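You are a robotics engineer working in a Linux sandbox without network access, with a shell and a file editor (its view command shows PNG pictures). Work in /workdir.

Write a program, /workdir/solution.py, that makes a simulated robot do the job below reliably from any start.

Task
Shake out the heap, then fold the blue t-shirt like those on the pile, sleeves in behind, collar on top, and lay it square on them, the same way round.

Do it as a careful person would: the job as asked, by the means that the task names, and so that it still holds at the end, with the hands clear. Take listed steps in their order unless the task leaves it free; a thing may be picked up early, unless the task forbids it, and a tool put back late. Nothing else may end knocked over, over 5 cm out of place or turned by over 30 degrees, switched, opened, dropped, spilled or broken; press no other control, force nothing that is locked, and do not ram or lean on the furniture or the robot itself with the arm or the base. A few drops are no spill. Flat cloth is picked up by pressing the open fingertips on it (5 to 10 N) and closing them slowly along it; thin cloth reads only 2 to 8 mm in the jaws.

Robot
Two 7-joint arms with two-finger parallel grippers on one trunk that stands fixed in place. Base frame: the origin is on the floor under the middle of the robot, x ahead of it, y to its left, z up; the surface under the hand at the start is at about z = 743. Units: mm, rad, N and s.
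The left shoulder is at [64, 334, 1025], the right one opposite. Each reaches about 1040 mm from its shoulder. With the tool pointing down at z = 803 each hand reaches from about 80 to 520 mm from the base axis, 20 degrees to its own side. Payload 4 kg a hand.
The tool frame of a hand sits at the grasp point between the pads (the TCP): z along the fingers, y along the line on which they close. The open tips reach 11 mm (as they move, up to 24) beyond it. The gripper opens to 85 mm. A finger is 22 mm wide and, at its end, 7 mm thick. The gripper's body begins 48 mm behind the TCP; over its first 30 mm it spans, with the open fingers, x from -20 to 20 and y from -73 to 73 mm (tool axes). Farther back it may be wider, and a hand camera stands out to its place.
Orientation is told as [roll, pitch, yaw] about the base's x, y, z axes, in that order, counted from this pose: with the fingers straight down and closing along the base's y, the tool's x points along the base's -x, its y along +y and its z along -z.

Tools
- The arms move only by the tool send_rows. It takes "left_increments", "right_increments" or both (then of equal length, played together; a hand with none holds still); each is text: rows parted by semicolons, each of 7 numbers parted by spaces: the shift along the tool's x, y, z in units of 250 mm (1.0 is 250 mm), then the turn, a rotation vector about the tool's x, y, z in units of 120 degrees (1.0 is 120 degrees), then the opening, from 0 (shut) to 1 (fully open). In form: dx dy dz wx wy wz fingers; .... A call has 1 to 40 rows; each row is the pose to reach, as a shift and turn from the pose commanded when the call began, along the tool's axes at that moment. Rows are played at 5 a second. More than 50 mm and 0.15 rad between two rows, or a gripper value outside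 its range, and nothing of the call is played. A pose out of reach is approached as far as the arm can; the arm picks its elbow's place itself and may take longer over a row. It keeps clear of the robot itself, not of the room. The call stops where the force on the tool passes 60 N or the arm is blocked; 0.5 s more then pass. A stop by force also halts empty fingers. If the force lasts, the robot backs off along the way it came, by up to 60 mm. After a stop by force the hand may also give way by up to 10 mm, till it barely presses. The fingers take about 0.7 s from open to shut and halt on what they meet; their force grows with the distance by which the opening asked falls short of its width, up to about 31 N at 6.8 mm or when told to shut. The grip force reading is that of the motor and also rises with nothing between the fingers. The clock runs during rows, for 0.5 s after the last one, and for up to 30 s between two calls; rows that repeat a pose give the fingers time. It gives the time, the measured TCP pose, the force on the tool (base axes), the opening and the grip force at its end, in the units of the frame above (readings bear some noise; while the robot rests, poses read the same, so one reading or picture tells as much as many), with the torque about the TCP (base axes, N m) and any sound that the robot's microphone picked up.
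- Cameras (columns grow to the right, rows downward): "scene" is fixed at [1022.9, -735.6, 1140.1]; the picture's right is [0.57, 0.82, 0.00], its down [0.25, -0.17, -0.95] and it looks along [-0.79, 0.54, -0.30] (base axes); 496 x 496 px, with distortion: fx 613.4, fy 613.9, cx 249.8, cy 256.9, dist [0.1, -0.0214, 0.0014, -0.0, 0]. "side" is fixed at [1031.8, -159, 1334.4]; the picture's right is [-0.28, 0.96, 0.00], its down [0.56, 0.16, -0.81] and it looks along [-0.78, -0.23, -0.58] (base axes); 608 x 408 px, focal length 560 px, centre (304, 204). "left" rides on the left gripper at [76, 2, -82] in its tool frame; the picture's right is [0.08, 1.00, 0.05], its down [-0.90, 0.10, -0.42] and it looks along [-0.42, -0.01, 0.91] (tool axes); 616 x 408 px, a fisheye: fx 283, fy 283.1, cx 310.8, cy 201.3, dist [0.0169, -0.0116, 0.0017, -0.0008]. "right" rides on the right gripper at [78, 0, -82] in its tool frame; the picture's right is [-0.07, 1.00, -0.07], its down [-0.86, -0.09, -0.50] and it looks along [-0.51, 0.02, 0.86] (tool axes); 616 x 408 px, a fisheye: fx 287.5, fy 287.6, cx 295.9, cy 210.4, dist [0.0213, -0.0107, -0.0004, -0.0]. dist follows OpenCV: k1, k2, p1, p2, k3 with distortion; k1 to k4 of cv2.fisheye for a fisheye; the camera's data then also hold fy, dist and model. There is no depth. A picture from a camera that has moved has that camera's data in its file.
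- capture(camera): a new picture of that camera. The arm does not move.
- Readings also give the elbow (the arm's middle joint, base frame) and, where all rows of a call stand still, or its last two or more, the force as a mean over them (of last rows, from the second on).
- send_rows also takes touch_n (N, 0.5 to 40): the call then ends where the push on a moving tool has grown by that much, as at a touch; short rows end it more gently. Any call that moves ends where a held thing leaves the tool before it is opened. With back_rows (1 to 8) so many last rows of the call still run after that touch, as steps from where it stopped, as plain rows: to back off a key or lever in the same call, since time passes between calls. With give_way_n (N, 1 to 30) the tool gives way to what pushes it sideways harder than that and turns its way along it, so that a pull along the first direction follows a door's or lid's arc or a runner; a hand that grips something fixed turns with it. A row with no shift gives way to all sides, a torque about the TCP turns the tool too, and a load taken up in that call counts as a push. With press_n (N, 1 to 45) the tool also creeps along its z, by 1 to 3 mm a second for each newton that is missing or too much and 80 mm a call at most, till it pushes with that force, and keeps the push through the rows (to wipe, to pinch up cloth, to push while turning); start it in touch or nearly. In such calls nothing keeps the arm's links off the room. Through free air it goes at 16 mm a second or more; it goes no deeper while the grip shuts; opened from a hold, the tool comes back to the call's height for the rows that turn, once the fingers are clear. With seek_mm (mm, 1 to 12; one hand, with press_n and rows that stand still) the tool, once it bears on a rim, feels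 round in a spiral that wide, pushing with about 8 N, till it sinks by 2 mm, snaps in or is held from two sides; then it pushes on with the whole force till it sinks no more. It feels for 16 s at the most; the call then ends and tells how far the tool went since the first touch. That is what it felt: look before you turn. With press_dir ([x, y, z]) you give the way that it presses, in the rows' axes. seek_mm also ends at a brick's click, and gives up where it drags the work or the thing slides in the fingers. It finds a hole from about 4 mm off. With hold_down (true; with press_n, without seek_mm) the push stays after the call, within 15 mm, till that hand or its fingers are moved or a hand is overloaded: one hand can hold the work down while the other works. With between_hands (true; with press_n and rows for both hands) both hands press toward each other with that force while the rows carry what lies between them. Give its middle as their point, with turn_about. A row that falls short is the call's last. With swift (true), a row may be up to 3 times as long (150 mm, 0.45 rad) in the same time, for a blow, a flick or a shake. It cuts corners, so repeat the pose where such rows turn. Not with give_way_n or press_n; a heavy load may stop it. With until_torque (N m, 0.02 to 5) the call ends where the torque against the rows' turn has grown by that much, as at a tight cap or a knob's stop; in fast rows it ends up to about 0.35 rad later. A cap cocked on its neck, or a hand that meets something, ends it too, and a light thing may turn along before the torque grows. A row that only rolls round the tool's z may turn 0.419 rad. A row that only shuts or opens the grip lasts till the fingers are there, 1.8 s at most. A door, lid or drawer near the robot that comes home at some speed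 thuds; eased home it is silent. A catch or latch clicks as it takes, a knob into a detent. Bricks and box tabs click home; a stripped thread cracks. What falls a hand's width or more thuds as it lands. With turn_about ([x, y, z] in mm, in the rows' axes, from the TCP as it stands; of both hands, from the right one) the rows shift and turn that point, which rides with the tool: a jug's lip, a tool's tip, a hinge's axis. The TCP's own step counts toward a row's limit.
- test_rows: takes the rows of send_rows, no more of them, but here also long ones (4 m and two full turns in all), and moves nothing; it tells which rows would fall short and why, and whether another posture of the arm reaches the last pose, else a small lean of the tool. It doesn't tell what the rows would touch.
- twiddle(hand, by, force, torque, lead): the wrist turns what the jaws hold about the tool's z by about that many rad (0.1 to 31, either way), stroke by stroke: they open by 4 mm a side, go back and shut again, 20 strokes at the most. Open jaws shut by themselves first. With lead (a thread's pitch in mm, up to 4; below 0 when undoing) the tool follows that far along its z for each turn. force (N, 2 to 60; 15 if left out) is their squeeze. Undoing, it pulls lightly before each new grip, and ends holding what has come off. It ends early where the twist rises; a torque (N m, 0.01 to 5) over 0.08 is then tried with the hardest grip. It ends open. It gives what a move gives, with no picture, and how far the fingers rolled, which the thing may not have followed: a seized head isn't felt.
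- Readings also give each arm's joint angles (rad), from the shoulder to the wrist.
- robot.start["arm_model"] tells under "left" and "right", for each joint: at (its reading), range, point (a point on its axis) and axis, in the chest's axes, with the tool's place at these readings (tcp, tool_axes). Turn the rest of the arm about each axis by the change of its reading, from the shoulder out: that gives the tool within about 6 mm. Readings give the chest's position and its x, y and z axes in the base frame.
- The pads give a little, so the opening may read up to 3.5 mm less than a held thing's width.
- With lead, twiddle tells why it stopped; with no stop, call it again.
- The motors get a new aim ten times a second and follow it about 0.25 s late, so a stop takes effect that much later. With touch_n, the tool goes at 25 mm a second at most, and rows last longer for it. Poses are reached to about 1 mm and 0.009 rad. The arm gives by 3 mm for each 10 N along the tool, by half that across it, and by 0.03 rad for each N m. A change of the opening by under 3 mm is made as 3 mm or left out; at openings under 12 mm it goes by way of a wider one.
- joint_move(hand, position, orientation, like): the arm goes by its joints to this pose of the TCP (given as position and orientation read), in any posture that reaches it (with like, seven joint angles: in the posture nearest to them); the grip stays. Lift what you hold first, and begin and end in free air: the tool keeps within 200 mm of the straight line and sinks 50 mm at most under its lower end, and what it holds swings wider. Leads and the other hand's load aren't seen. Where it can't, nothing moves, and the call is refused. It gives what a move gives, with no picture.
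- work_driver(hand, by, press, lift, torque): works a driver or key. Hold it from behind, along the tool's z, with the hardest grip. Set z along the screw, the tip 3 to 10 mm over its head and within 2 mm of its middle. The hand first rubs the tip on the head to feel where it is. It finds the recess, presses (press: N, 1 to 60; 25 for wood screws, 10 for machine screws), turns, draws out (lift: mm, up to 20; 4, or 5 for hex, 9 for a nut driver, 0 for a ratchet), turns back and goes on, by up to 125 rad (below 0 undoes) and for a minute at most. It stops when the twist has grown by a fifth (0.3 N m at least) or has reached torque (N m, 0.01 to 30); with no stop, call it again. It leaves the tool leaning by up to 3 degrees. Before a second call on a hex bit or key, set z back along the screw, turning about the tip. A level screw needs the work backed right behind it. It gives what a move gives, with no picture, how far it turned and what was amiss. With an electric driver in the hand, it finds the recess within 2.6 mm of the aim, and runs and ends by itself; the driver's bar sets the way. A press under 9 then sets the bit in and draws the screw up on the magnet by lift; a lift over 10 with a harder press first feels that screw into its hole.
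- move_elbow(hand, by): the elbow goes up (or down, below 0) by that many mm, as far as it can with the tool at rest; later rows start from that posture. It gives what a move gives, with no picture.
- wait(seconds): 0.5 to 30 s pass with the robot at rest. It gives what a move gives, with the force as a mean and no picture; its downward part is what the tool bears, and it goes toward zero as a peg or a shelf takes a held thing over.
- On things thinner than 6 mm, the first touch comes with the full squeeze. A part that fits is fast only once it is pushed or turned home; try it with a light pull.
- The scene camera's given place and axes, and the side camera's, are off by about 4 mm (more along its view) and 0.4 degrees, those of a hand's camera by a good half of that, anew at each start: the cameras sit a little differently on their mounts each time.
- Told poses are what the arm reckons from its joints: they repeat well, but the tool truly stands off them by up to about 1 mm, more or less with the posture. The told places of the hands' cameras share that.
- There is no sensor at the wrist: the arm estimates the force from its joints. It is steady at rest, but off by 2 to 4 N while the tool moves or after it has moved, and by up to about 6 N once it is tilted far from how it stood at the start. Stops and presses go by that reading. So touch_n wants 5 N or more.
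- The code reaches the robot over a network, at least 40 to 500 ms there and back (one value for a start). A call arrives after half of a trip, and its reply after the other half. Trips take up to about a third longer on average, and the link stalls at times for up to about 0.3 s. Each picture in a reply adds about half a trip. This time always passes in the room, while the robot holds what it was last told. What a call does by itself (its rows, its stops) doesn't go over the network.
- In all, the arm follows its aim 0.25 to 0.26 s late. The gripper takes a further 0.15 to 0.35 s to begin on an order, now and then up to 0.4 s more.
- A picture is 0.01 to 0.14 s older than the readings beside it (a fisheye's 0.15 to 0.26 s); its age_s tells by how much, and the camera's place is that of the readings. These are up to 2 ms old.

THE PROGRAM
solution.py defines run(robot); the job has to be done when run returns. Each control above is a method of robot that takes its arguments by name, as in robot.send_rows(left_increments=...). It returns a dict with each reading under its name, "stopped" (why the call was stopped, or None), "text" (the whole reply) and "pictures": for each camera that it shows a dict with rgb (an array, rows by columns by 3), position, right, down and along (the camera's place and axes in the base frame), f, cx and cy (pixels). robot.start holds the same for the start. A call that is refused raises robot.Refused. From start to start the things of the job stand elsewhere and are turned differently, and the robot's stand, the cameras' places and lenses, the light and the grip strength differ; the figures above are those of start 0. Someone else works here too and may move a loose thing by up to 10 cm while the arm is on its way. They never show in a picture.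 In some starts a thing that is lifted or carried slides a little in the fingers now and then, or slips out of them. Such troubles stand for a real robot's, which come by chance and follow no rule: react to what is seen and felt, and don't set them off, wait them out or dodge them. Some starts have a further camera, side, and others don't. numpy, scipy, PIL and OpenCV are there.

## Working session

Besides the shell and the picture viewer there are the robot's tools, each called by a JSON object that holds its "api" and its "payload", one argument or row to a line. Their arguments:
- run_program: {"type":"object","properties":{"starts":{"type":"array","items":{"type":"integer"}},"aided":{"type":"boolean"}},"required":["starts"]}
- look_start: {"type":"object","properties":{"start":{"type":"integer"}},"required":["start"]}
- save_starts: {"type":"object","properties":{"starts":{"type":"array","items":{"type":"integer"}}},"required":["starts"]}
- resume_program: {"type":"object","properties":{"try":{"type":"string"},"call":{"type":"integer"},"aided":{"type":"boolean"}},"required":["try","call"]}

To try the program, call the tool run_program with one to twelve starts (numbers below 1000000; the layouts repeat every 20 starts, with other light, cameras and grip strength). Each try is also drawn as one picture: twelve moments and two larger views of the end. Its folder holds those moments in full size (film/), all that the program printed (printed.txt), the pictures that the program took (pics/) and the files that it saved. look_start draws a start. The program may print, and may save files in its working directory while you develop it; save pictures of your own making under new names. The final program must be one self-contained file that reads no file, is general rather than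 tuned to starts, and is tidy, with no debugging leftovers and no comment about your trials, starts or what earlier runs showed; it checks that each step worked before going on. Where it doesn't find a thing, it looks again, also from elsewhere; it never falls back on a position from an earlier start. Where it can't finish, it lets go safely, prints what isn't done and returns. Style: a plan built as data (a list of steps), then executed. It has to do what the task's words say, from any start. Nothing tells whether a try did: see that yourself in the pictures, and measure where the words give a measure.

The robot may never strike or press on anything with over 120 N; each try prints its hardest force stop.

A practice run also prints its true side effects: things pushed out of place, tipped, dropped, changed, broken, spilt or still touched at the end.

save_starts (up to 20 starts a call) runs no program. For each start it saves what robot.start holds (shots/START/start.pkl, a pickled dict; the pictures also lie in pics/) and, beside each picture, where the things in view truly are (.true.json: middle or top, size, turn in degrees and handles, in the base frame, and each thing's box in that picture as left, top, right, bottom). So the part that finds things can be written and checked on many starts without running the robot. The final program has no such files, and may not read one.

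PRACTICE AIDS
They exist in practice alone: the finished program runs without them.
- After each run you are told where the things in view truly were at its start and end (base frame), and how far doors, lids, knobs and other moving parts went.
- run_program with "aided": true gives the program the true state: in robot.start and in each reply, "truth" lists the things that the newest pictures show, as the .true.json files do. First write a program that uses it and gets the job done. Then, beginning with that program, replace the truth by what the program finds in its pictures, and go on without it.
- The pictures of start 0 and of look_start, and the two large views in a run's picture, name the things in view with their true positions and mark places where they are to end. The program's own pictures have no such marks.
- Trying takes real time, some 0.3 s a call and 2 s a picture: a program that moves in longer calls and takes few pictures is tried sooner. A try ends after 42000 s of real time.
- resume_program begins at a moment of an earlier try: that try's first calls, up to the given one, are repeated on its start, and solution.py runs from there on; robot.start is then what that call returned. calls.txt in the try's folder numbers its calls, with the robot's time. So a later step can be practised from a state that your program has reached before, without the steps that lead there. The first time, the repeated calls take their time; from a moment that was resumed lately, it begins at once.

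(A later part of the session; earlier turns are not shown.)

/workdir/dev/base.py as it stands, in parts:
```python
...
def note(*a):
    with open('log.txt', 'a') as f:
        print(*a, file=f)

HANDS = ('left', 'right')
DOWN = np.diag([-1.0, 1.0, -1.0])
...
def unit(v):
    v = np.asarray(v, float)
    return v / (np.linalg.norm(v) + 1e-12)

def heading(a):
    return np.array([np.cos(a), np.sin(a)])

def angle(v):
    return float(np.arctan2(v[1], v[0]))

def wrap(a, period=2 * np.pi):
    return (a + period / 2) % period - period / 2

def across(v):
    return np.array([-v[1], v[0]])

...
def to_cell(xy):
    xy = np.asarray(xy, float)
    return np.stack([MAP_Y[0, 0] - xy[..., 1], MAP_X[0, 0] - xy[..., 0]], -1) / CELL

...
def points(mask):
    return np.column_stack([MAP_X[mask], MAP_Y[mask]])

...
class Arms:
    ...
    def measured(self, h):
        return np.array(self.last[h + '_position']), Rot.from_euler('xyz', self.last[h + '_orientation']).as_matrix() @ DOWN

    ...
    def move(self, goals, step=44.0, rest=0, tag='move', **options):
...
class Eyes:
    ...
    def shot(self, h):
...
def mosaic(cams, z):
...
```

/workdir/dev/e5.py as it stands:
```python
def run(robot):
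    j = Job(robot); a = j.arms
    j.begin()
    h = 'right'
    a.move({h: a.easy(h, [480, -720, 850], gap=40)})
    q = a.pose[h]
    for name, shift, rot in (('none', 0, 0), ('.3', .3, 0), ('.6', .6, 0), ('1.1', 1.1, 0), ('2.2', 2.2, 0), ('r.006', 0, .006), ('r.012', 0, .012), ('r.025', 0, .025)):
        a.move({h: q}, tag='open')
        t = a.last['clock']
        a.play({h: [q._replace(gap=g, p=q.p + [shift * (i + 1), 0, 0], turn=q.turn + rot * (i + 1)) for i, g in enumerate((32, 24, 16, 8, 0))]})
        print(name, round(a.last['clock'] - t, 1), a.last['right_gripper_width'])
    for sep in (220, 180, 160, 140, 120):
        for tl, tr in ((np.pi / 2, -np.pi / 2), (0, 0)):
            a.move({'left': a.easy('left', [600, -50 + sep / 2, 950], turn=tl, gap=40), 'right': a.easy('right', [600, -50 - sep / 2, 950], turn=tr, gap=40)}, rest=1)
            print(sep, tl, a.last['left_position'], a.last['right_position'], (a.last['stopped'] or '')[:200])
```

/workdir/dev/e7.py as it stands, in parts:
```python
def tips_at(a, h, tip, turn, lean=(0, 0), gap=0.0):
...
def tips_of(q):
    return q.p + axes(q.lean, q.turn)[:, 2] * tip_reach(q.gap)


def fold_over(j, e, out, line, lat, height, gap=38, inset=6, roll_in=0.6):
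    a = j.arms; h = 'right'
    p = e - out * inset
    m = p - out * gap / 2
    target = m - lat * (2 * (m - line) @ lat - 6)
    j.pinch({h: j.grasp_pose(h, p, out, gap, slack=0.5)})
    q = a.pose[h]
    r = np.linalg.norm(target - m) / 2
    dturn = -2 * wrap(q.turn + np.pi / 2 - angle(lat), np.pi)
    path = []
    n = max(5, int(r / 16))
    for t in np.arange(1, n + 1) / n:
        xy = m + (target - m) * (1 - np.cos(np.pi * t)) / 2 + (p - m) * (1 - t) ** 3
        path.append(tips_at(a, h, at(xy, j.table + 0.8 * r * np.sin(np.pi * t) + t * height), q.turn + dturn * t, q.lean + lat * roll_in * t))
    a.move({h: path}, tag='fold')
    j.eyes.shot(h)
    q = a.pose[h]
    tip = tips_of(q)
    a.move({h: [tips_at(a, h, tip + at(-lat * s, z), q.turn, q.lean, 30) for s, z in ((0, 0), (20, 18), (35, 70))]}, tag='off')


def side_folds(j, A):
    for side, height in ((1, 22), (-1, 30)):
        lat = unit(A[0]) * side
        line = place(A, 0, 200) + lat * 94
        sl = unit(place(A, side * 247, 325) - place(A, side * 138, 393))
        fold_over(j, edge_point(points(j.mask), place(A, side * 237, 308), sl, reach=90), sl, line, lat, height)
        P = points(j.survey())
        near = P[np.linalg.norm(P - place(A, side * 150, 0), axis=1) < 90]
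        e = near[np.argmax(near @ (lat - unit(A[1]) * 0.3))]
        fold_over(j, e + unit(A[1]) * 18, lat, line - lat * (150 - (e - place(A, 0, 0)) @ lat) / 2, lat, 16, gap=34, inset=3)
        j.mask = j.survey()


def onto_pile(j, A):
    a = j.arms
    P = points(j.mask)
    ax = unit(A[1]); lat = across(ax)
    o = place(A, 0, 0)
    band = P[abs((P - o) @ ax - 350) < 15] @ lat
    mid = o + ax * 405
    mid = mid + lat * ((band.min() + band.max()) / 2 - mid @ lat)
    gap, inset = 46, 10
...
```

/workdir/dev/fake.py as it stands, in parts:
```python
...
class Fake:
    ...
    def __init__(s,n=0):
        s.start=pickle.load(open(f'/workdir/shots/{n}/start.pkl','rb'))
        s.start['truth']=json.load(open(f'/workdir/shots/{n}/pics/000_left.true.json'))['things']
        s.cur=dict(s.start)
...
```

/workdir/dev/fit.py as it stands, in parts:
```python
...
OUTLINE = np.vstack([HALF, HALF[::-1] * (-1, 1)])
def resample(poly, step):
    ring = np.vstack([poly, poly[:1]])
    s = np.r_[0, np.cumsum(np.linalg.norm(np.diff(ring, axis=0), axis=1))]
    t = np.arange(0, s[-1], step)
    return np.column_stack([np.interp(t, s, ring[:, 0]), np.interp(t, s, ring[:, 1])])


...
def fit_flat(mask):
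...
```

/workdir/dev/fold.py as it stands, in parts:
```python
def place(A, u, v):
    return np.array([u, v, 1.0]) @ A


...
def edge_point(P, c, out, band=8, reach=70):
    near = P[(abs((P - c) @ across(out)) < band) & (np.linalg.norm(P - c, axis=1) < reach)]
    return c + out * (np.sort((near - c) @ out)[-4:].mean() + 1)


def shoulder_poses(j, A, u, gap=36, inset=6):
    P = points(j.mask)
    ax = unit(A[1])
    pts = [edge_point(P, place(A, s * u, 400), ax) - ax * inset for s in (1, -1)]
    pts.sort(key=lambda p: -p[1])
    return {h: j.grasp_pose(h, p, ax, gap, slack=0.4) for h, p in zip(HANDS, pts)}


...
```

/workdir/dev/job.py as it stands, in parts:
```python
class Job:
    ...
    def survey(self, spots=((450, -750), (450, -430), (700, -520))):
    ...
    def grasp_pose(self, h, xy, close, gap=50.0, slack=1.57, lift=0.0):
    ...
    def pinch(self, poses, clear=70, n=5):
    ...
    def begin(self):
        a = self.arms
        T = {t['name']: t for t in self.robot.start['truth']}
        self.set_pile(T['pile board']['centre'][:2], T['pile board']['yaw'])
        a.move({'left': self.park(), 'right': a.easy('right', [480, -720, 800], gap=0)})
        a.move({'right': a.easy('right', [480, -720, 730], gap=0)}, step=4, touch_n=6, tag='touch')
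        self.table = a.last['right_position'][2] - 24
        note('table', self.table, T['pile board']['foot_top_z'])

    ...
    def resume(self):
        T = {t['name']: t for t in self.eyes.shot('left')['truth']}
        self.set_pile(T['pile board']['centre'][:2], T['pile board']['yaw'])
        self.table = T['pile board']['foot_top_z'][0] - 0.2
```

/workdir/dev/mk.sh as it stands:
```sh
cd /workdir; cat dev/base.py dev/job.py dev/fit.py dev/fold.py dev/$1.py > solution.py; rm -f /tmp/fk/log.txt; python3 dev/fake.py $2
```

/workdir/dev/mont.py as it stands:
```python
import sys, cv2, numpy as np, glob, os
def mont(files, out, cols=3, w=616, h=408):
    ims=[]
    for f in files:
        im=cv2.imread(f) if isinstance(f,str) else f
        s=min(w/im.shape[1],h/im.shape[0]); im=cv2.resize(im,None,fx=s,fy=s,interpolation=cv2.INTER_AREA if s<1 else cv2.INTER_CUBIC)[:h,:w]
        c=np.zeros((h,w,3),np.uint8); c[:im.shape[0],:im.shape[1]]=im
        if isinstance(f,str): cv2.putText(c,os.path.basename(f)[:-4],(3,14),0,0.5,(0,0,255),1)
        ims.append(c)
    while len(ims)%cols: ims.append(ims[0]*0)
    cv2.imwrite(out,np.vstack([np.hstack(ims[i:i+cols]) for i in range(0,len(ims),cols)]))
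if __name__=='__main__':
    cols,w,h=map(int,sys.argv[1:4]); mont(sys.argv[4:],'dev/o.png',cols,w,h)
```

View /workdir/dev/o.png

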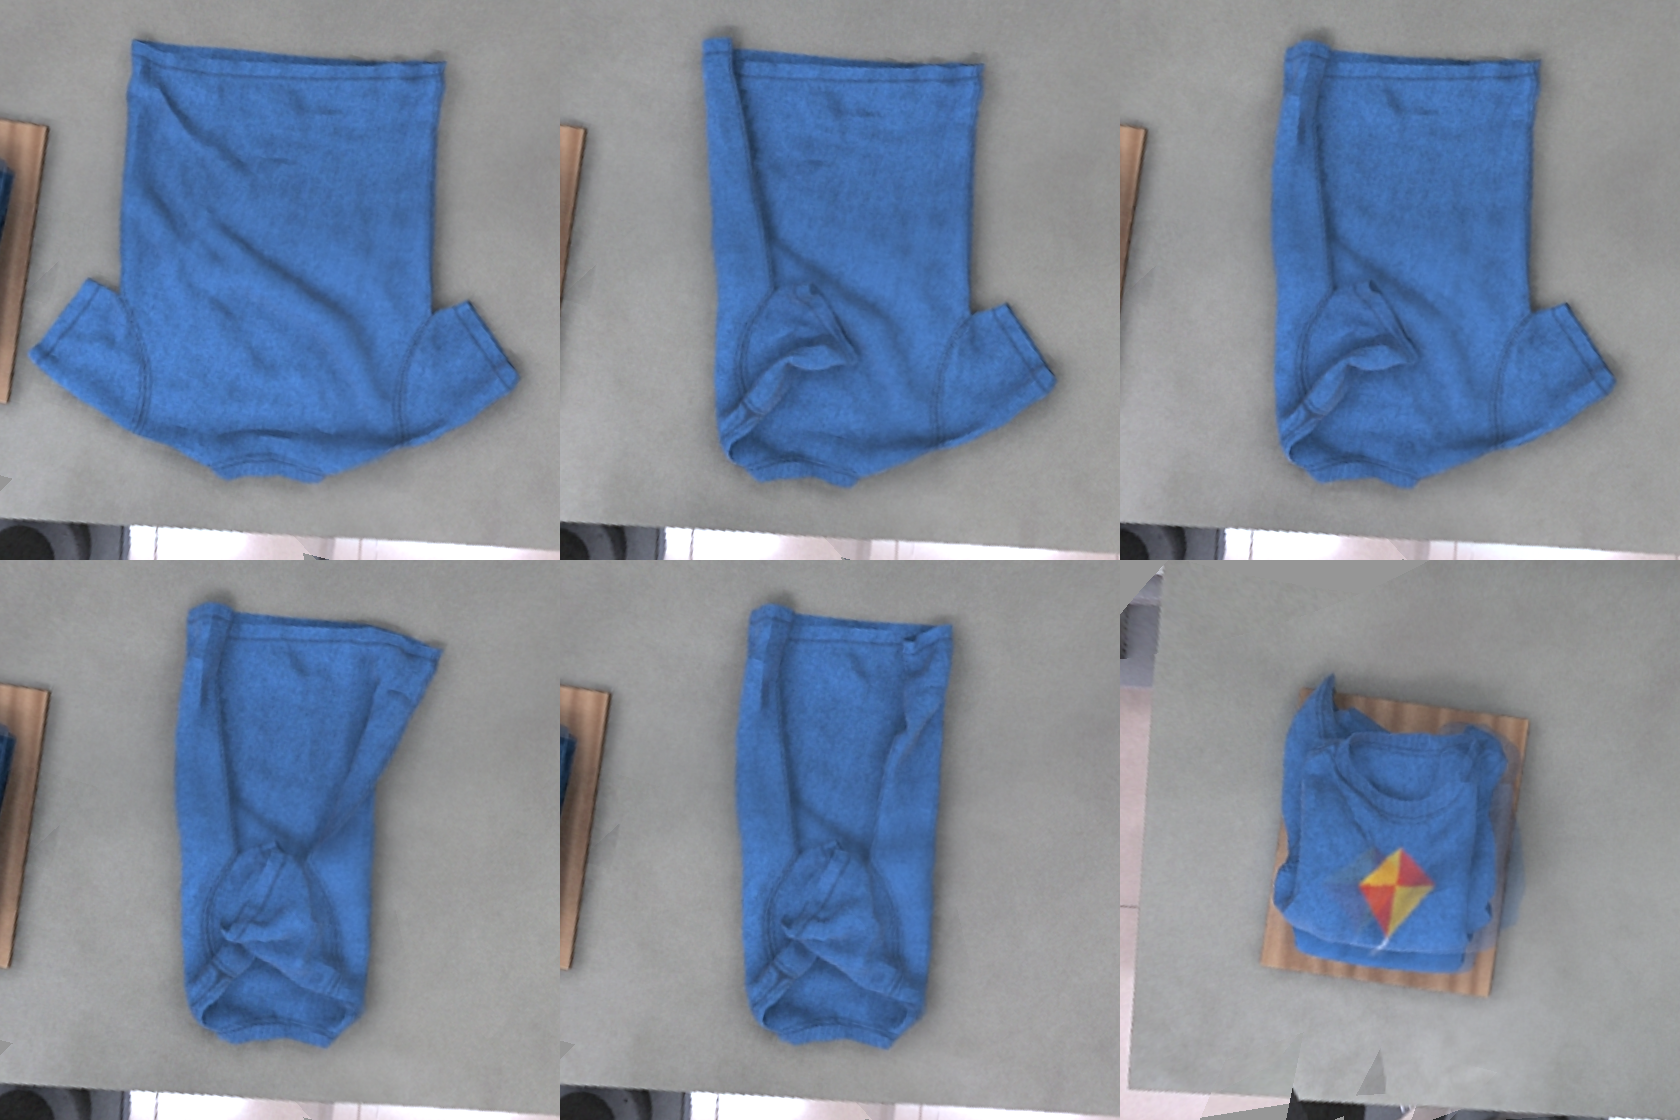

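```bash
cd /workdir; p=runs/011_start11/pics; python3 dev/mont.py 3 560 400 $p/189_right.png $p/193_scene.png $p/194_side.png $p/195_right.png $p/198_side.png $p/199_right.png $p/201_side.png $p/202_right.png $p/207_right.png
```

```text
(no output)
```

View /workdir/dev/o.png

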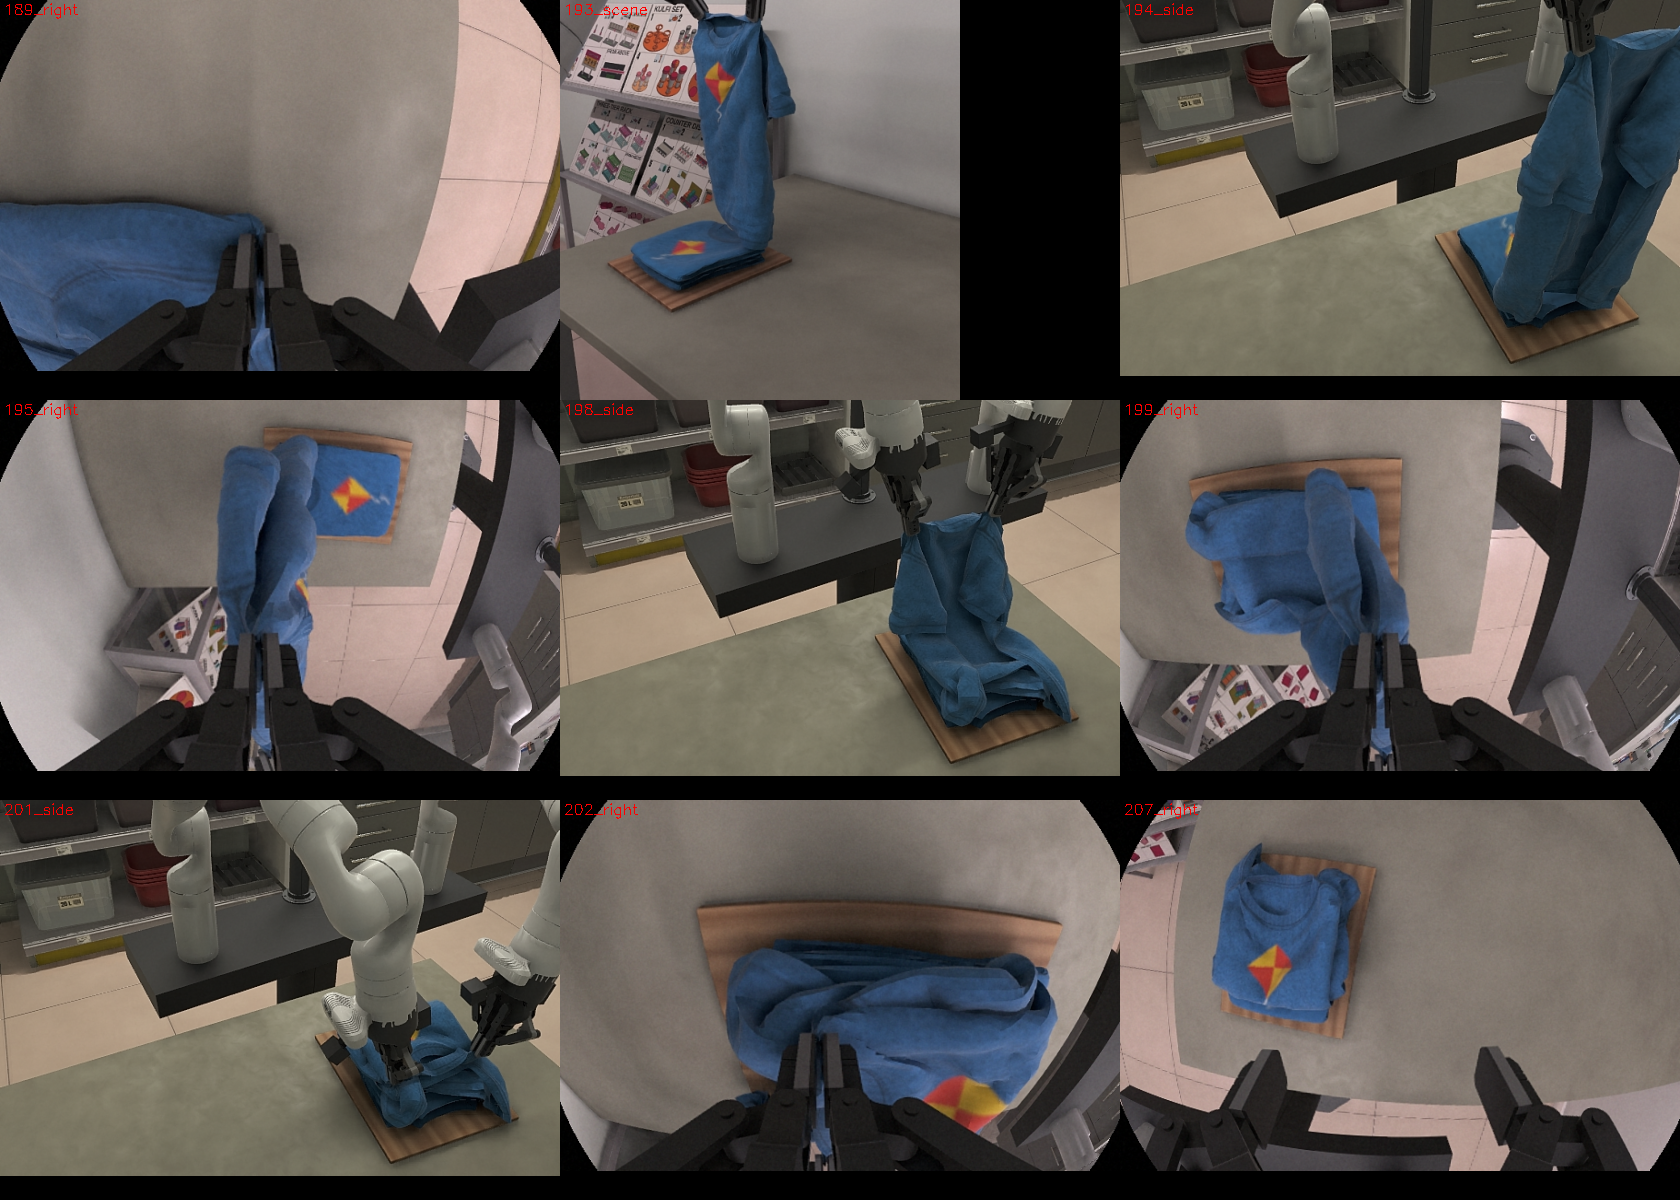

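```bash
cd /workdir; cat > dev/t2.py <<'EOF'
import sys,pickle,json,numpy as np,cv2
sys.path.insert(0,'/workdir/dev')
import base
from base import *
from mont import mont
def load(n):
    s=pickle.load(open(f'/workdir/shots/{n}/start.pkl','rb'))
    T=json.load(open(f'/workdir/shots/{n}/pics/000_left.true.json'))['things']
    cams=[]
    for h in HANDS:
        c=dict(s['pictures'][h]); c['tool']=np.array(s[h+'_position']),Rot.from_euler('xyz',s[h+'_orientation']).as_matrix()@DOWN; c['gap']=85; cams.append(c)
    return s,T,cams
if __name__=='__main__':
    ims=[]
    for n in range(20):
        s,T,cams=load(n)
        b=[t for t in T if t['name']=='pile board'][0]
        col,seen=mosaic(cams,b['foot_top_z'][0])
        im=(np.clip(col*150,0,255).astype('u1')*seen[...,None].astype('u1'))[...,::-1].copy()
        for x in (300,400): cv2.line(im,(0,(1150-x)//2),(800,(1150-x)//2),(0,0,255),1)
        cv2.circle(im,tuple(int(v) for v in to_cell([62,332])),475,(0,255,0),1)
        cv2.putText(im,str(n),(600,130),0,1,(0,0,255),2)
        ims.append(im[100:,:680]); print(n,b['centre'],b['yaw'],b['size'],[t['size'] for t in T if t['name'].startswith('folded')][0],s['left_position'],s['right_position'])
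    mont(ims,'dev/o.png',4,408,240)
EOF
python3 dev/t2.py
```

```text
0 [525.0, -48.0, 747.0] -112.0 [230.0, 280.0, 8.0] [189.0, 229.0, 21.0] [533.8, -103.0, 1008.9] [483.7, -576.5, 1009.8]
1 [580.0, -65.0, 739.0] -61.0 [230.0, 280.0, 8.0] [189.0, 229.0, 21.0] [538.8, -69.7, 1065.1] [354.1, -549.4, 995.0]
2 [558.0, -12.0, 737.0] -79.0 [230.0, 280.0, 8.0] [189.0, 229.0, 21.0] [375.6, -29.7, 1029.4] [394.5, -512.7, 995.9]
3 [596.0, -29.0, 751.0] -54.0 [230.0, 280.0, 8.0] [189.0, 229.0, 21.0] [376.3, -0.2, 1005.5] [396.6, -534.5, 1114.9]
4 [545.0, -89.0, 735.0] -95.0 [230.0, 280.0, 8.0] [189.0, 229.0, 21.0] [375.5, -20.7, 1038.2] [509.4, -553.5, 996.2]
5 [538.0, -54.0, 736.0] -63.0 [230.0, 280.0, 8.0] [189.0, 229.0, 21.0] [375.0, -28.6, 1083.4] [474.7, -510.6, 1057.2]
6 [561.0, -67.0, 741.0] -104.0 [230.0, 280.0, 8.0] [189.0, 229.0, 21.0] [454.8, -63.9, 1104.3] [510.2, -562.2, 1014.7]
7 [578.0, 86.0, 741.0] -92.0 [230.0, 280.0, 8.0] [189.0, 229.0, 21.0] [541.6, -44.3, 1080.7] [392.6, -537.6, 1104.1]
8 [576.0, -100.0, 745.0] -77.0 [230.0, 280.0, 8.0] [189.0, 229.0, 21.0] [376.0, -12.8, 1034.8] [404.8, -551.7, 1108.0]
9 [579.0, -34.0, 747.0] -86.0 [230.0, 280.0, 8.0] [189.0, 229.0, 21.0] [375.6, -6.4, 1054.4] [401.4, -614.5, 1049.3]
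10 [482.0, -97.0, 753.0] -98.0 [230.0, 280.0, 8.0] [189.0, 229.0, 21.0] [454.9, -65.0, 1116.4] [463.8, -592.0, 1020.9]
11 [573.0, -148.0, 743.0] -98.0 [230.0, 280.0, 8.0] [189.0, 229.0, 21.0] [541.9, -38.9, 1072.9] [412.9, -616.4, 1038.8]
12 [560.0, 22.0, 735.0] -76.0 [230.0, 280.0, 8.0] [189.0, 229.0, 21.0] [374.5, -31.7, 1013.0] [438.7, -449.0, 1090.5]
13 [509.0, -150.0, 746.0] -84.0 [230.0, 280.0, 8.0] [189.0, 229.0, 21.0] [375.6, -1.8, 1029.3] [425.2, -510.9, 1094.0]
14 [604.0, -88.0, 748.0] -58.0 [230.0, 280.0, 8.0] [189.0, 229.0, 21.0] [375.4, -24.8, 1042.6] [328.2, -482.7, 1101.9]
15 [491.0, 10.0, 741.0] -75.0 [230.0, 280.0, 8.0] [189.0, 229.0, 21.0] [376.4, -23.5, 1102.9] [466.6, -591.0, 1016.5]
16 [554.0, -30.0, 744.0] -116.0 [230.0, 280.0, 8.0] [189.0, 229.0, 21.0] [375.9, -19.2, 1037.5] [431.9, -505.9, 1108.0]
17 [513.0, -50.0, 737.0] -95.0 [230.0, 280.0, 8.0] [189.0, 229.0, 21.0] [373.9, -37.8, 1006.3] [354.4, -540.3, 1027.5]
18 [491.0, -38.0, 744.0] -72.0 [230.0, 280.0, 8.0] [189.0, 229.0, 21.0] [376.4, -7.8, 1027.1] [406.4, -572.0, 1036.1]
19 [573.0, -18.0, 749.0] -88.0 [230.0, 280.0, 8.0] [189.0, 229.0, 21.0] [375.3, -26.6, 1108.3] [505.4, -592.2, 1039.6]
```

View /workdir/dev/o.png

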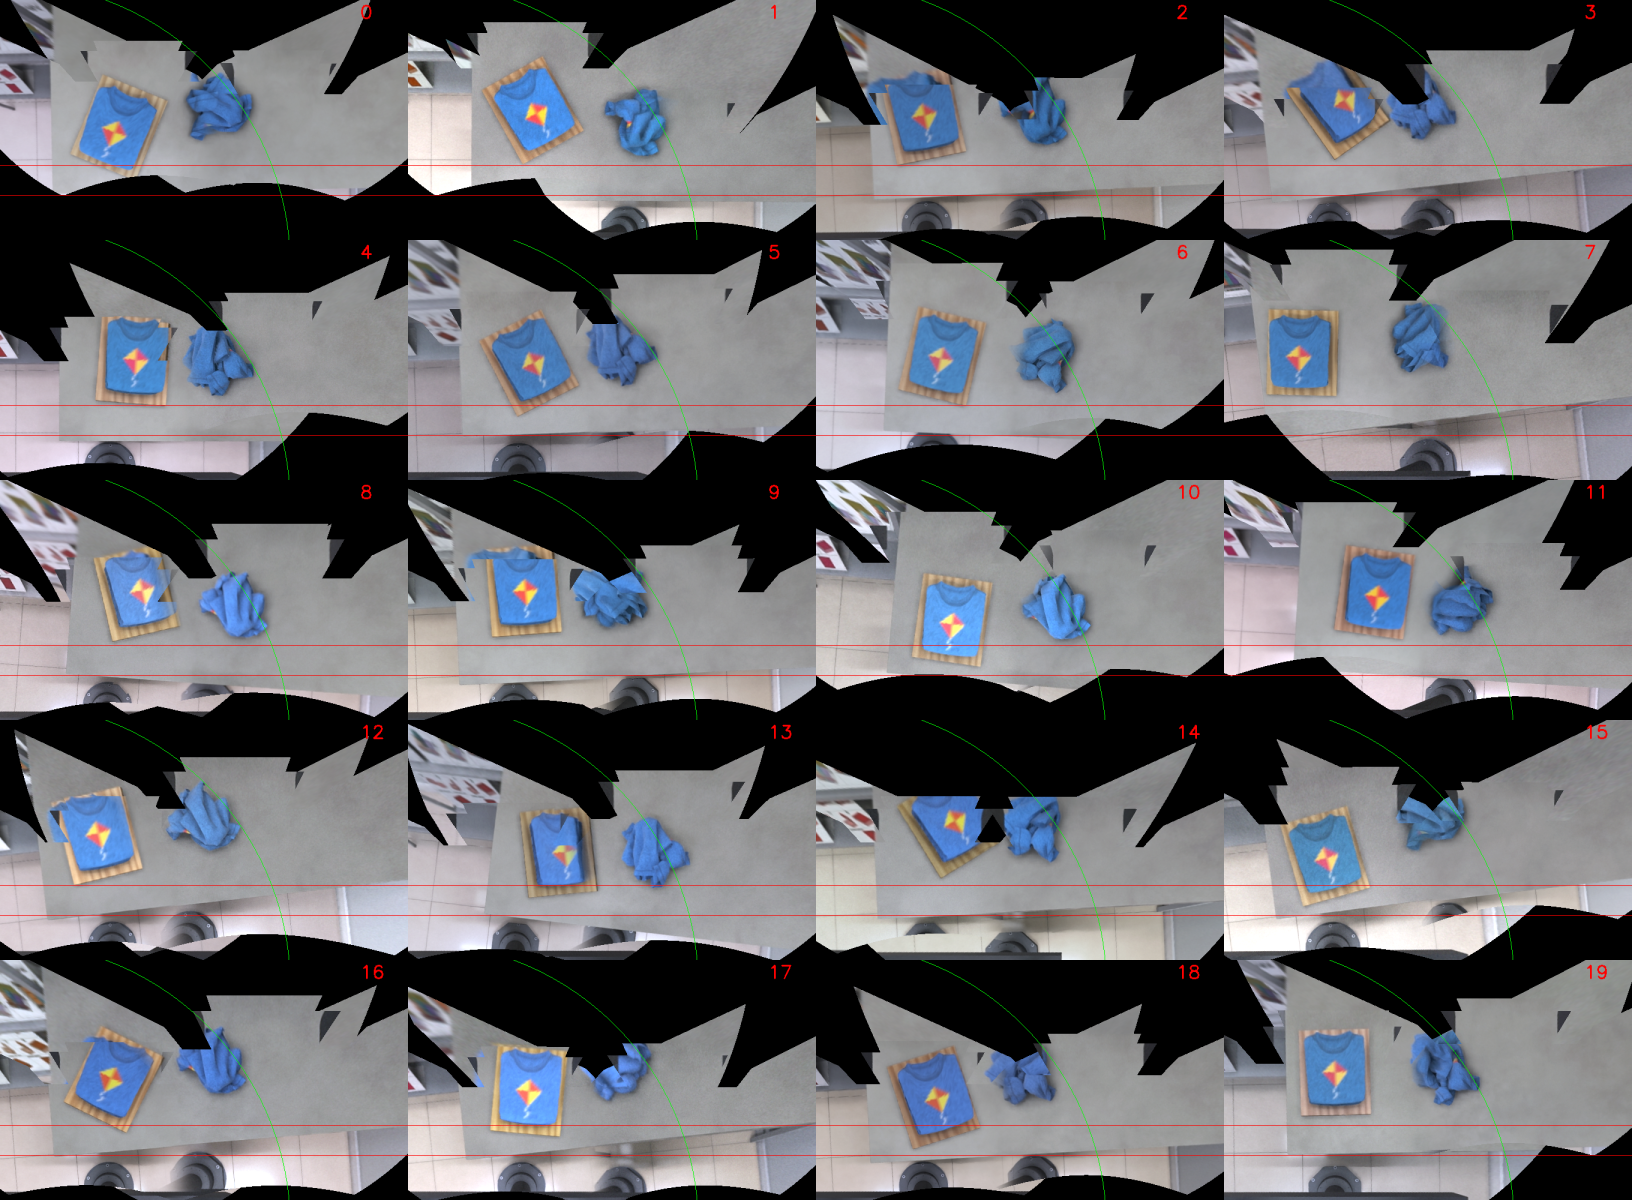

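```bash
cd /workdir; cat > dev/t3.py <<'EOF'
import sys; sys.path.insert(0,'/workdir/dev')
from t2 import *
exec(open('/workdir/dev/fit.py').read())
E={0:(290,0),1:(277,0),2:(320,.05),3:(345,.11),4:(280,0),5:(320,.02),6:(260,-.08),7:(370,.11),8:(240,-.1),9:(300,.04),10:(255,-.09),11:(295,-.05),12:(360,.11),13:(250,-.12),14:(335,.03),15:(365,.12),16:(385,.13),17:(350,.11),18:(310,.05),19:(310,0)}
M=resample(OUTLINE,15)
for n in range(20):
    T=json.load(open(f'/workdir/shots/{n}/pics/000_left.true.json'))['things']
    b=[t for t in T if t['name']=='pile board'][0]; c=np.array(b['centre'][:2]); u=heading(np.radians(b['yaw']+90))
    res=[]
    for th in range(0,61,10):
        d=heading(np.radians(th)); best=None
        for x in range(280,520,10):
            for y in range(-750,-250,10):
                N=np.array([x,y]); W=lambda uv: N+np.outer(422-np.atleast_2d(uv)[:,1],d)+np.outer(np.atleast_2d(uv)[:,0],across(d))
                P=W(M); m=np.where(abs(M[:,0])>160,-5,10)
                if np.any((abs((P-c)@u)<140+m)&(abs((P-c)@across(u))<115+m)): continue
                if np.any(P[:,0]<E[n][0]+(-500-P[:,1])*E[n][1]+20): continue
                r=np.linalg.norm(W([(75,10),(72,400)])-[62,332],axis=1)
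                rr=np.linalg.norm(W([(-150,10),(-75,10)])-[62,-332],axis=1)
                if best is None or r.max()<best[0]: best=(int(r.max()),th,x,y,r.astype(int).tolist(),rr.astype(int).tolist())
        if best: res.append(best)
    print(n,[r[0] for r in res],min(res))
EOF
python3 dev/t3.py
```

```text
0 [931, 903, 877, 861, 876, 950, 987] (861, 30, 360, -540, [861, 846], [741, 695])
1 [931, 903, 870, 840, 878, 941, 1004] (840, 30, 350, -520, [840, 824], [728, 683])
2 [953, 906, 840, 823, 839, 893, 940] (823, 30, 380, -460, [823, 779], [751, 712])
3 [988, 920, 888, 851, 848, 919] (848, 40, 480, -490, [848, 847], [830, 783])
4 [966, 910, 898, 875, 922, 965, 1002] (875, 30, 350, -570, [875, 871], [737, 689])
5 [1009, 939, 886, 837, 851, 914, 971] (837, 30, 390, -470, [837, 792], [762, 722])
6 [924, 896, 877, 861, 909, 943, 967] (861, 30, 340, -560, [861, 859], [725, 677])
7 [908, 850, 826, 805, 780, 834] (780, 40, 440, -430, [780, 775], [791, 749])
8 [946, 889, 862, 856, 916, 972, 1014] (856, 30, 330, -560, [854, 856], [716, 667])
9 [931, 884, 857, 834, 869, 913, 958] (834, 30, 360, -500, [834, 809], [735, 692])
10 [953, 903, 883, 868, 896, 959, 1011] (868, 30, 340, -570, [868, 868], [728, 679])
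11 [1010, 967, 955, 935, 985, 1029, 1062] (935, 30, 370, -630, [933, 935], [772, 719])
12 [963, 902, 846, 822, 811, 869] (811, 40, 440, -470, [804, 811], [790, 745])
13 [1006, 947, 906, 904, 949, 1006, 1049] (904, 30, 330, -610, [891, 904], [728, 676])
14 [1009, 960, 927, 890, 905, 977] (890, 30, 400, -540, [890, 860], [781, 735])
15 [957, 916, 866, 811, 800, 860] (800, 40, 450, -450, [800, 797], [800, 757])
16 [991, 944, 918, 888, 882] (882, 40, 500, -520, [882, 882], [850, 802])
17 [988, 934, 894, 871, 876, 950] (871, 30, 410, -500, [871, 827], [785, 742])
18 [973, 925, 865, 815, 833, 893, 944] (815, 30, 370, -460, [815, 775], [741, 702])
19 [946, 885, 859, 842, 858, 911, 949] (842, 30, 380, -490, [842, 806], [754, 712])
```

```bash
cd /workdir; python3 - <<'EOF'
s=open('dev/e7.py').read()
head=s[:s.index('def onto_pile')]
head=head.replace("(2 * (m - line) @ lat - 6)","(2 * (m - line) @ lat + 10)").replace("0.8 * r","0.68 * r")
head=head.replace("line - lat * (150 - (e - place(A, 0, 0)) @ lat) / 2,","line - lat * (162 - (e - place(A, 0, 0)) @ lat) / 2,")
open('dev/e8.py','w').write(head+'''
def turned(v, a):
    return v * np.cos(a) + across(v) * np.sin(a)


class Pair:
    def __init__(self, arms):
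        self.arms = arms
        self.start = dict(arms.pose)
        l, r = (tips_of(arms.pose[h])[:2] for h in HANDS)
        self.centre, self.width, self.facing = (l + r) / 2, np.linalg.norm(l - r), wrap(angle(l - r) - np.pi / 2)

    def at(self, centre, z, facing, pitch=0.0, gap=0.0):
        d, by = heading(facing), facing - self.facing
        return {h: tips_at(self.arms, h, at(centre + across(d) * k * self.width / 2, z), self.start[h].turn + by, turned(self.start[h].lean, by) + d * pitch, gap) for h, k in zip(HANDS, (1, -1))}

    def go(self, way, **options):
        return self.arms.move({h: [w[h] for w in way] for h in HANDS}, **options)


def lay_shoulders(j, A, neck, facing):
    j.pinch(shoulder_poses(j, A, 122))
    p = Pair(j.arms); p.width += 8
    d = heading(facing); z = j.table
    p.go([p.at(p.centre + d * 60, z + 200, p.facing), p.at(neck + d * 330, z + 470, facing), p.at(neck + d * 440, z + 440, facing)], rest=3, tag='lift')
    j.eyes.shot('side')
    p.go([p.at(neck + d * s, z + h, facing, k) for s, h, k in ((230, 190, 0), (85, 28, 0.3), (45, 12, 0.4))], tag='lay')
    p.go([p.at(neck + d * s, z + h, facing, 0.4, 30) for s, h in ((45, 12), (25, 25), (10, 90))], tag='off')


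def strip_ends(j, A, v, probe, sign, half, inset):
    P = points(j.mask)
    ax = unit(A[1]); lat = across(ax)
    o = place(A, 0, 0)
    band = P[abs((P - o) @ ax - probe) < 12] @ lat
    mid = o + ax * v
    mid = mid + lat * ((band.min() + band.max()) / 2 - mid @ lat)
    note('strip', v, band.max() - band.min())
    half = min(half, (band.max() - band.min()) / 2 - 16)
    return sorted((edge_point(P, mid + lat * s * half, ax * sign) - ax * sign * inset for s in (1, -1)), key=lambda p: -p[1])


def cross_fold(j, A):
    ax = unit(A[1]); z = j.table
    hem = strip_ends(j, A, 0, 40, -1, 72, 9)
    top = np.mean(strip_ends(j, A, 405, 350, 1, 72, 0), 0)
    qs = {h: j.grasp_pose(h, p, ax, 42, slack=0.3) for h, p in zip(HANDS, hem)}
    note(hem, top, qs)
    j.pinch(qs)
    j.eyes.shot('right')
    p = Pair(j.arms)
    m = p.centre + ax * 21
    target = top - ax * 42
    r = np.linalg.norm(target - m) / 2
    way = [p.at(m + (target - m) * (1 - np.cos(np.pi * t)) / 2 + (p.centre - m) * (1 - t) ** 3, z + 0.8 * r * np.sin(np.pi * t) + t * 38, p.facing + wrap(angle(-ax) - p.facing) * t, 0.6 * t) for t in np.arange(1, 11) / 10]
    p.go(way[:5], tag='cross'); j.eyes.shot('side'); j.eyes.shot('scene')
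    p.go(way[5:], tag='cross'); j.eyes.shot('right')
    p.go([p.at(target + ax * s, z + h, angle(-ax), 0.6, 30) for s, h in ((0, 38), (25, 50), (40, 110))], tag='off')


def onto_pile(j, A):
    ax = unit(A[1]); z = j.table
    gap, inset = 58, 20
    pts = strip_ends(j, A, 405, 350, 1, 72, inset)
    P = points(j.mask) @ ax
    hang = np.mean(pts, 0) @ ax - gap / 2 - np.percentile(P, 1)
    tail = P.max() - np.mean(pts, 0) @ ax + gap / 2
    qs = {h: j.grasp_pose(h, p, ax, gap, slack=0.2, lift=2) for h, p in zip(HANDS, pts)}
    qs = {h: tips_at(j.arms, h, tips_of(q), q.turn, q.lean - ax * 0.08, gap) for h, q in qs.items()}
    note('packet', hang, tail, pts)
    j.pinch(qs, n=7)
    j.eyes.shot('right')
    p = Pair(j.arms)
    u = heading(j.pile_dir); f = j.pile_dir; top = z + 49
    near = j.pile - u * (hang + tail) / 2
    p.go([p.at(p.centre - ax * 50, z + 90, p.facing), p.at(p.centre - ax * 130, z + hang + 100, p.facing), p.at(near + u * 10, top + hang + 45, f)], step=30, rest=5, tag='carry')
    for c in ('scene', 'side', 'right'):
        j.eyes.shot(c)
    p.go([p.at(near + u * 14, top + hang, f), p.at(near + u * hang, top + 40, f, -0.3)], step=20, tag='down')
    for c in ('side', 'right'):
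        j.eyes.shot(c)
    p.go([p.at(near + u * (hang + s), top + h, f, -0.3, 30) for s, h in ((0, 40), (60, 46), (60, 130))], step=25, tag='off')
    j.survey(((450, -430), j.pile - (0, 150), j.pile))
    j.eyes.shot('side'); j.eyes.shot('scene')


def run(robot):
    j = Job(robot); a = j.arms
    j.resume()
    j.mask = j.survey()
    cost, A = fit_flat(j.mask); note('fit', cost, A.round(2).tolist())
    lay_shoulders(j, A, np.array([380., -632.]), 0.5)
    j.mask = j.survey()
    cost, A = fit_flat(j.mask); note('fit', cost, A.round(2).tolist())
    side_folds(j, A)
    cross_fold(j, A)
    j.mask = j.survey()
    onto_pile(j, A)
''')
EOF
sh dev/mk.sh e8 runs/010_start11/map02.pkl; tail -22 /tmp/fk/log.txt | cut -c1-200
```

```text
look     t=66.2 real=1 l:[430, 60, 1069] e[-0.0, 0.0, 0.0] F[0.0, 0.0, 0.0] w85.0 r:[397, -417, 1079] e[-0.0, 0.0, 0.0] F[0.0, 0.0, 0.0] w85.0 
look     t=68.5 real=1 l:[430, 60, 1069] e[-0.0, 0.0, 0.0] F[0.0, 0.0, 0.0] w85.0 r:[647, -504, 1079] e[-0.0, 0.0, 0.0] F[0.0, 0.0, 0.0] w85.0 
truth 4 [[473.0, -428.0, 741.0], [516.0, -509.0, 741.0], [550.0, -530.0, 740.0], [481.0, -361.0, 740.0]] [640.0, -439.0, 741.0] 0.2 812.0 area 144736
over     t=71.8 real=1 l:[430, 60, 1069] e[-0.0, 0.0, 0.0] F[0.0, 0.0, 0.0] w85.0 r:[378, -739, 796] e[-0.0, 0.0, 0.0] F[0.0, 0.0, 0.0] w38.0 
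pinch    t=74.3 real=1 l:[430, 60, 1069] e[-0.0, 0.0, 0.0] F[0.0, 0.0, 0.0] w85.0 r:[378, -739, 762] e[0.0, 0.0, 0.0] F[0.0, 0.0, 0.0] w4 
fold     t=78.2 real=1 l:[430, 60, 1069] e[-0.0, 0.0, 0.0] F[0.0, 0.0, 0.0] w85.0 r:[384, -444, 788] e[0.0, 0.0, -0.0] F[0.0, 0.0, 0.0] w4 
off      t=79.7 real=1 l:[430, 60, 1069] e[-0.0, 0.0, 0.0] F[0.0, 0.0, 0.0] w85.0 r:[386, -410, 858] e[0.0, 0.0, -0.0] F[0.0, 0.0, 0.0] w30.0 
look     t=82.4 real=1 l:[430, 60, 1069] e[-0.0, 0.0, 0.0] F[0.0, 0.0, 0.0] w85.0 r:[413, -710, 1079] e[-0.0, 0.0, 0.0] F[0.0, 0.0, 0.0] w85.0 
look     t=84.7 real=1 l:[430, 60, 1069] e[-0.0, 0.0, 0.0] F[0.0, 0.0, 0.0] w85.0 r:[397, -417, 1079] e[-0.0, 0.0, 0.0] F[0.0, 0.0, 0.0] w85.0 
look     t=87.0 real=1 l:[430, 60, 1069] e[-0.0, 0.0, 0.0] F[0.0, 0.0, 0.0] w85.0 r:[647, -504, 1079] e[-0.0, 0.0, 0.0] F[0.0, 0.0, 0.0] w85.0 
truth 5 [[473.0, -428.0, 741.0], [516.0, -509.0, 741.0], [550.0, -530.0, 740.0], [481.0, -361.0, 740.0]] [640.0, -439.0, 741.0] 0.2 812.0 area 144736
over     t=89.7 real=1 l:[430, 60, 1069] e[-0.0, 0.0, 0.0] F[0.0, 0.0, 0.0] w85.0 r:[670, -666, 797] e[-0.0, 0.0, 0.0] F[0.0, 0.0, 0.0] w34.0 
pinch    t=92.2 real=1 l:[430, 60, 1069] e[-0.0, 0.0, 0.0] F[0.0, 0.0, 0.0] w85.0 r:[670, -666, 762] e[0.0, -0.0, 0.0] F[0.0, 0.0, 0.0] w4 
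fold     t=93.9 real=1 l:[430, 60, 1069] e[-0.0, 0.0, 0.0] F[0.0, 0.0, 0.0] w85.0 r:[677, -540, 774] e[0.0, 0.0, -0.0] F[0.0, 0.0, 0.0] w4 
off      t=95.4 real=1 l:[430, 60, 1069] e[-0.0, 0.0, 0.0] F[0.0, 0.0, 0.0] w85.0 r:[679, -506, 844] e[0.0, 0.0, -0.0] F[0.0, 0.0, 0.0] w30.0 
look     t=98.3 real=1 l:[430, 60, 1069] e[-0.0, 0.0, 0.0] F[0.0, 0.0, 0.0] w85.0 r:[413, -710, 1079] e[0.0, 0.0, 0.0] F[0.0, 0.0, 0.0] w85.0 
look     t=100.6 real=1 l:[430, 60, 1069] e[-0.0, 0.0, 0.0] F[0.0, 0.0, 0.0] w85.0 r:[397, -417, 1079] e[0.0, 0.0, -0.0] F[0.0, 0.0, 0.0] w85.0 
look     t=102.9 real=1 l:[430, 60, 1069] e[-0.0, 0.0, 0.0] F[0.0, 0.0, 0.0] w85.0 r:[647, -504, 1079] e[0.0, 0.0, 0.0] F[0.0, 0.0, 0.0] w85.0 
truth 6 [[473.0, -428.0, 741.0], [516.0, -509.0, 741.0], [550.0, -530.0, 740.0], [481.0, -361.0, 740.0]] [640.0, -439.0, 741.0] 0.2 812.0 area 144736
strip 0 307.47964054180665
strip 405 450.7504449039442
[array([ 694.27807778, -447.98962925]), array([ 684.29770293, -591.65244239])] [ 279.24202873 -494.35788061] {'left': None, 'right': Pose(p=array([ 684.29770293, -591.65244239,  760.79090834]), lean=aTraceback (most recent call last):
  File "/workdir/dev/fake.py", line 36, in <module>
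    os.makedirs('/tmp/fk',exist_ok=True); os.chdir('/tmp/fk'); m.run(Fake(n))
                                                               ~~~~~^^^^^^^^^
  File "/workdir/solution.py", line 633, in run
    cross_fold(j, A)
    ~~~~~~~~~~^^^^^^
  File "/workdir/solution.py", line 586, in cross_fold
    j.pinch(qs)
    ~~~~~~~^^^^
  File "/workdir/solution.py", line 284, in pinch
    a.move({h: [q._replace(p=q.p + UP * clear), q._replace(p=q.p + UP * 35)] for h, q in poses.items()}, rest=2, tag='over')
                ^^^^^^^^^^
AttributeError: 'NoneType' object has no attribute '_replace'
```

{"api": "resume_program", "payload": {
  "try": "007_start11",
  "call": 85,
  "aided": true
}}

```text
start 11: the program ran to its end; ended at 386 s after 97 calls; force stops 0; side effects: none; picture: runs/012_start11/film.png
truly, at the start (base frame, mm): blue t-shirt middle [538.0, -435.0, 767.0], its own corners (two of the hem, then the upper outer ends) [[473.0, -428.0, 741.0], [516.0, -509.0, 741.0], [550.0, -530.0, 740.0], [481.0, -361.0, 740.0]], the middle of its top edge [640.0, -439.0, 741.0], 20% lying open; folded blue t-shirt middle [568.0, -150.0, 778.0], turned -97.0 degrees; folded blue t-shirt middle [576.0, -153.0, 757.0], turned -99.0 degrees; pile board middle [573.0, -148.0, 743.0], turned -98.0 degrees
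truly, at the end (base frame, mm): blue t-shirt middle [535.0, -161.0, 810.0], its own corners (two of the hem, then the upper outer ends) [[650.0, -107.0, 798.0], [649.0, -200.0, 799.0], [549.0, -106.0, 808.0], [512.0, -187.0, 812.0]], the middle of its top edge [585.0, -222.0, 830.0], 28% lying open; folded blue t-shirt middle [568.0, -150.0, 778.0], turned -97.0 degrees; folded blue t-shirt middle [576.0, -153.0, 757.0], turned -99.0 degrees; pile board middle [573.0, -148.0, 743.0], turned -98.0 degrees
```

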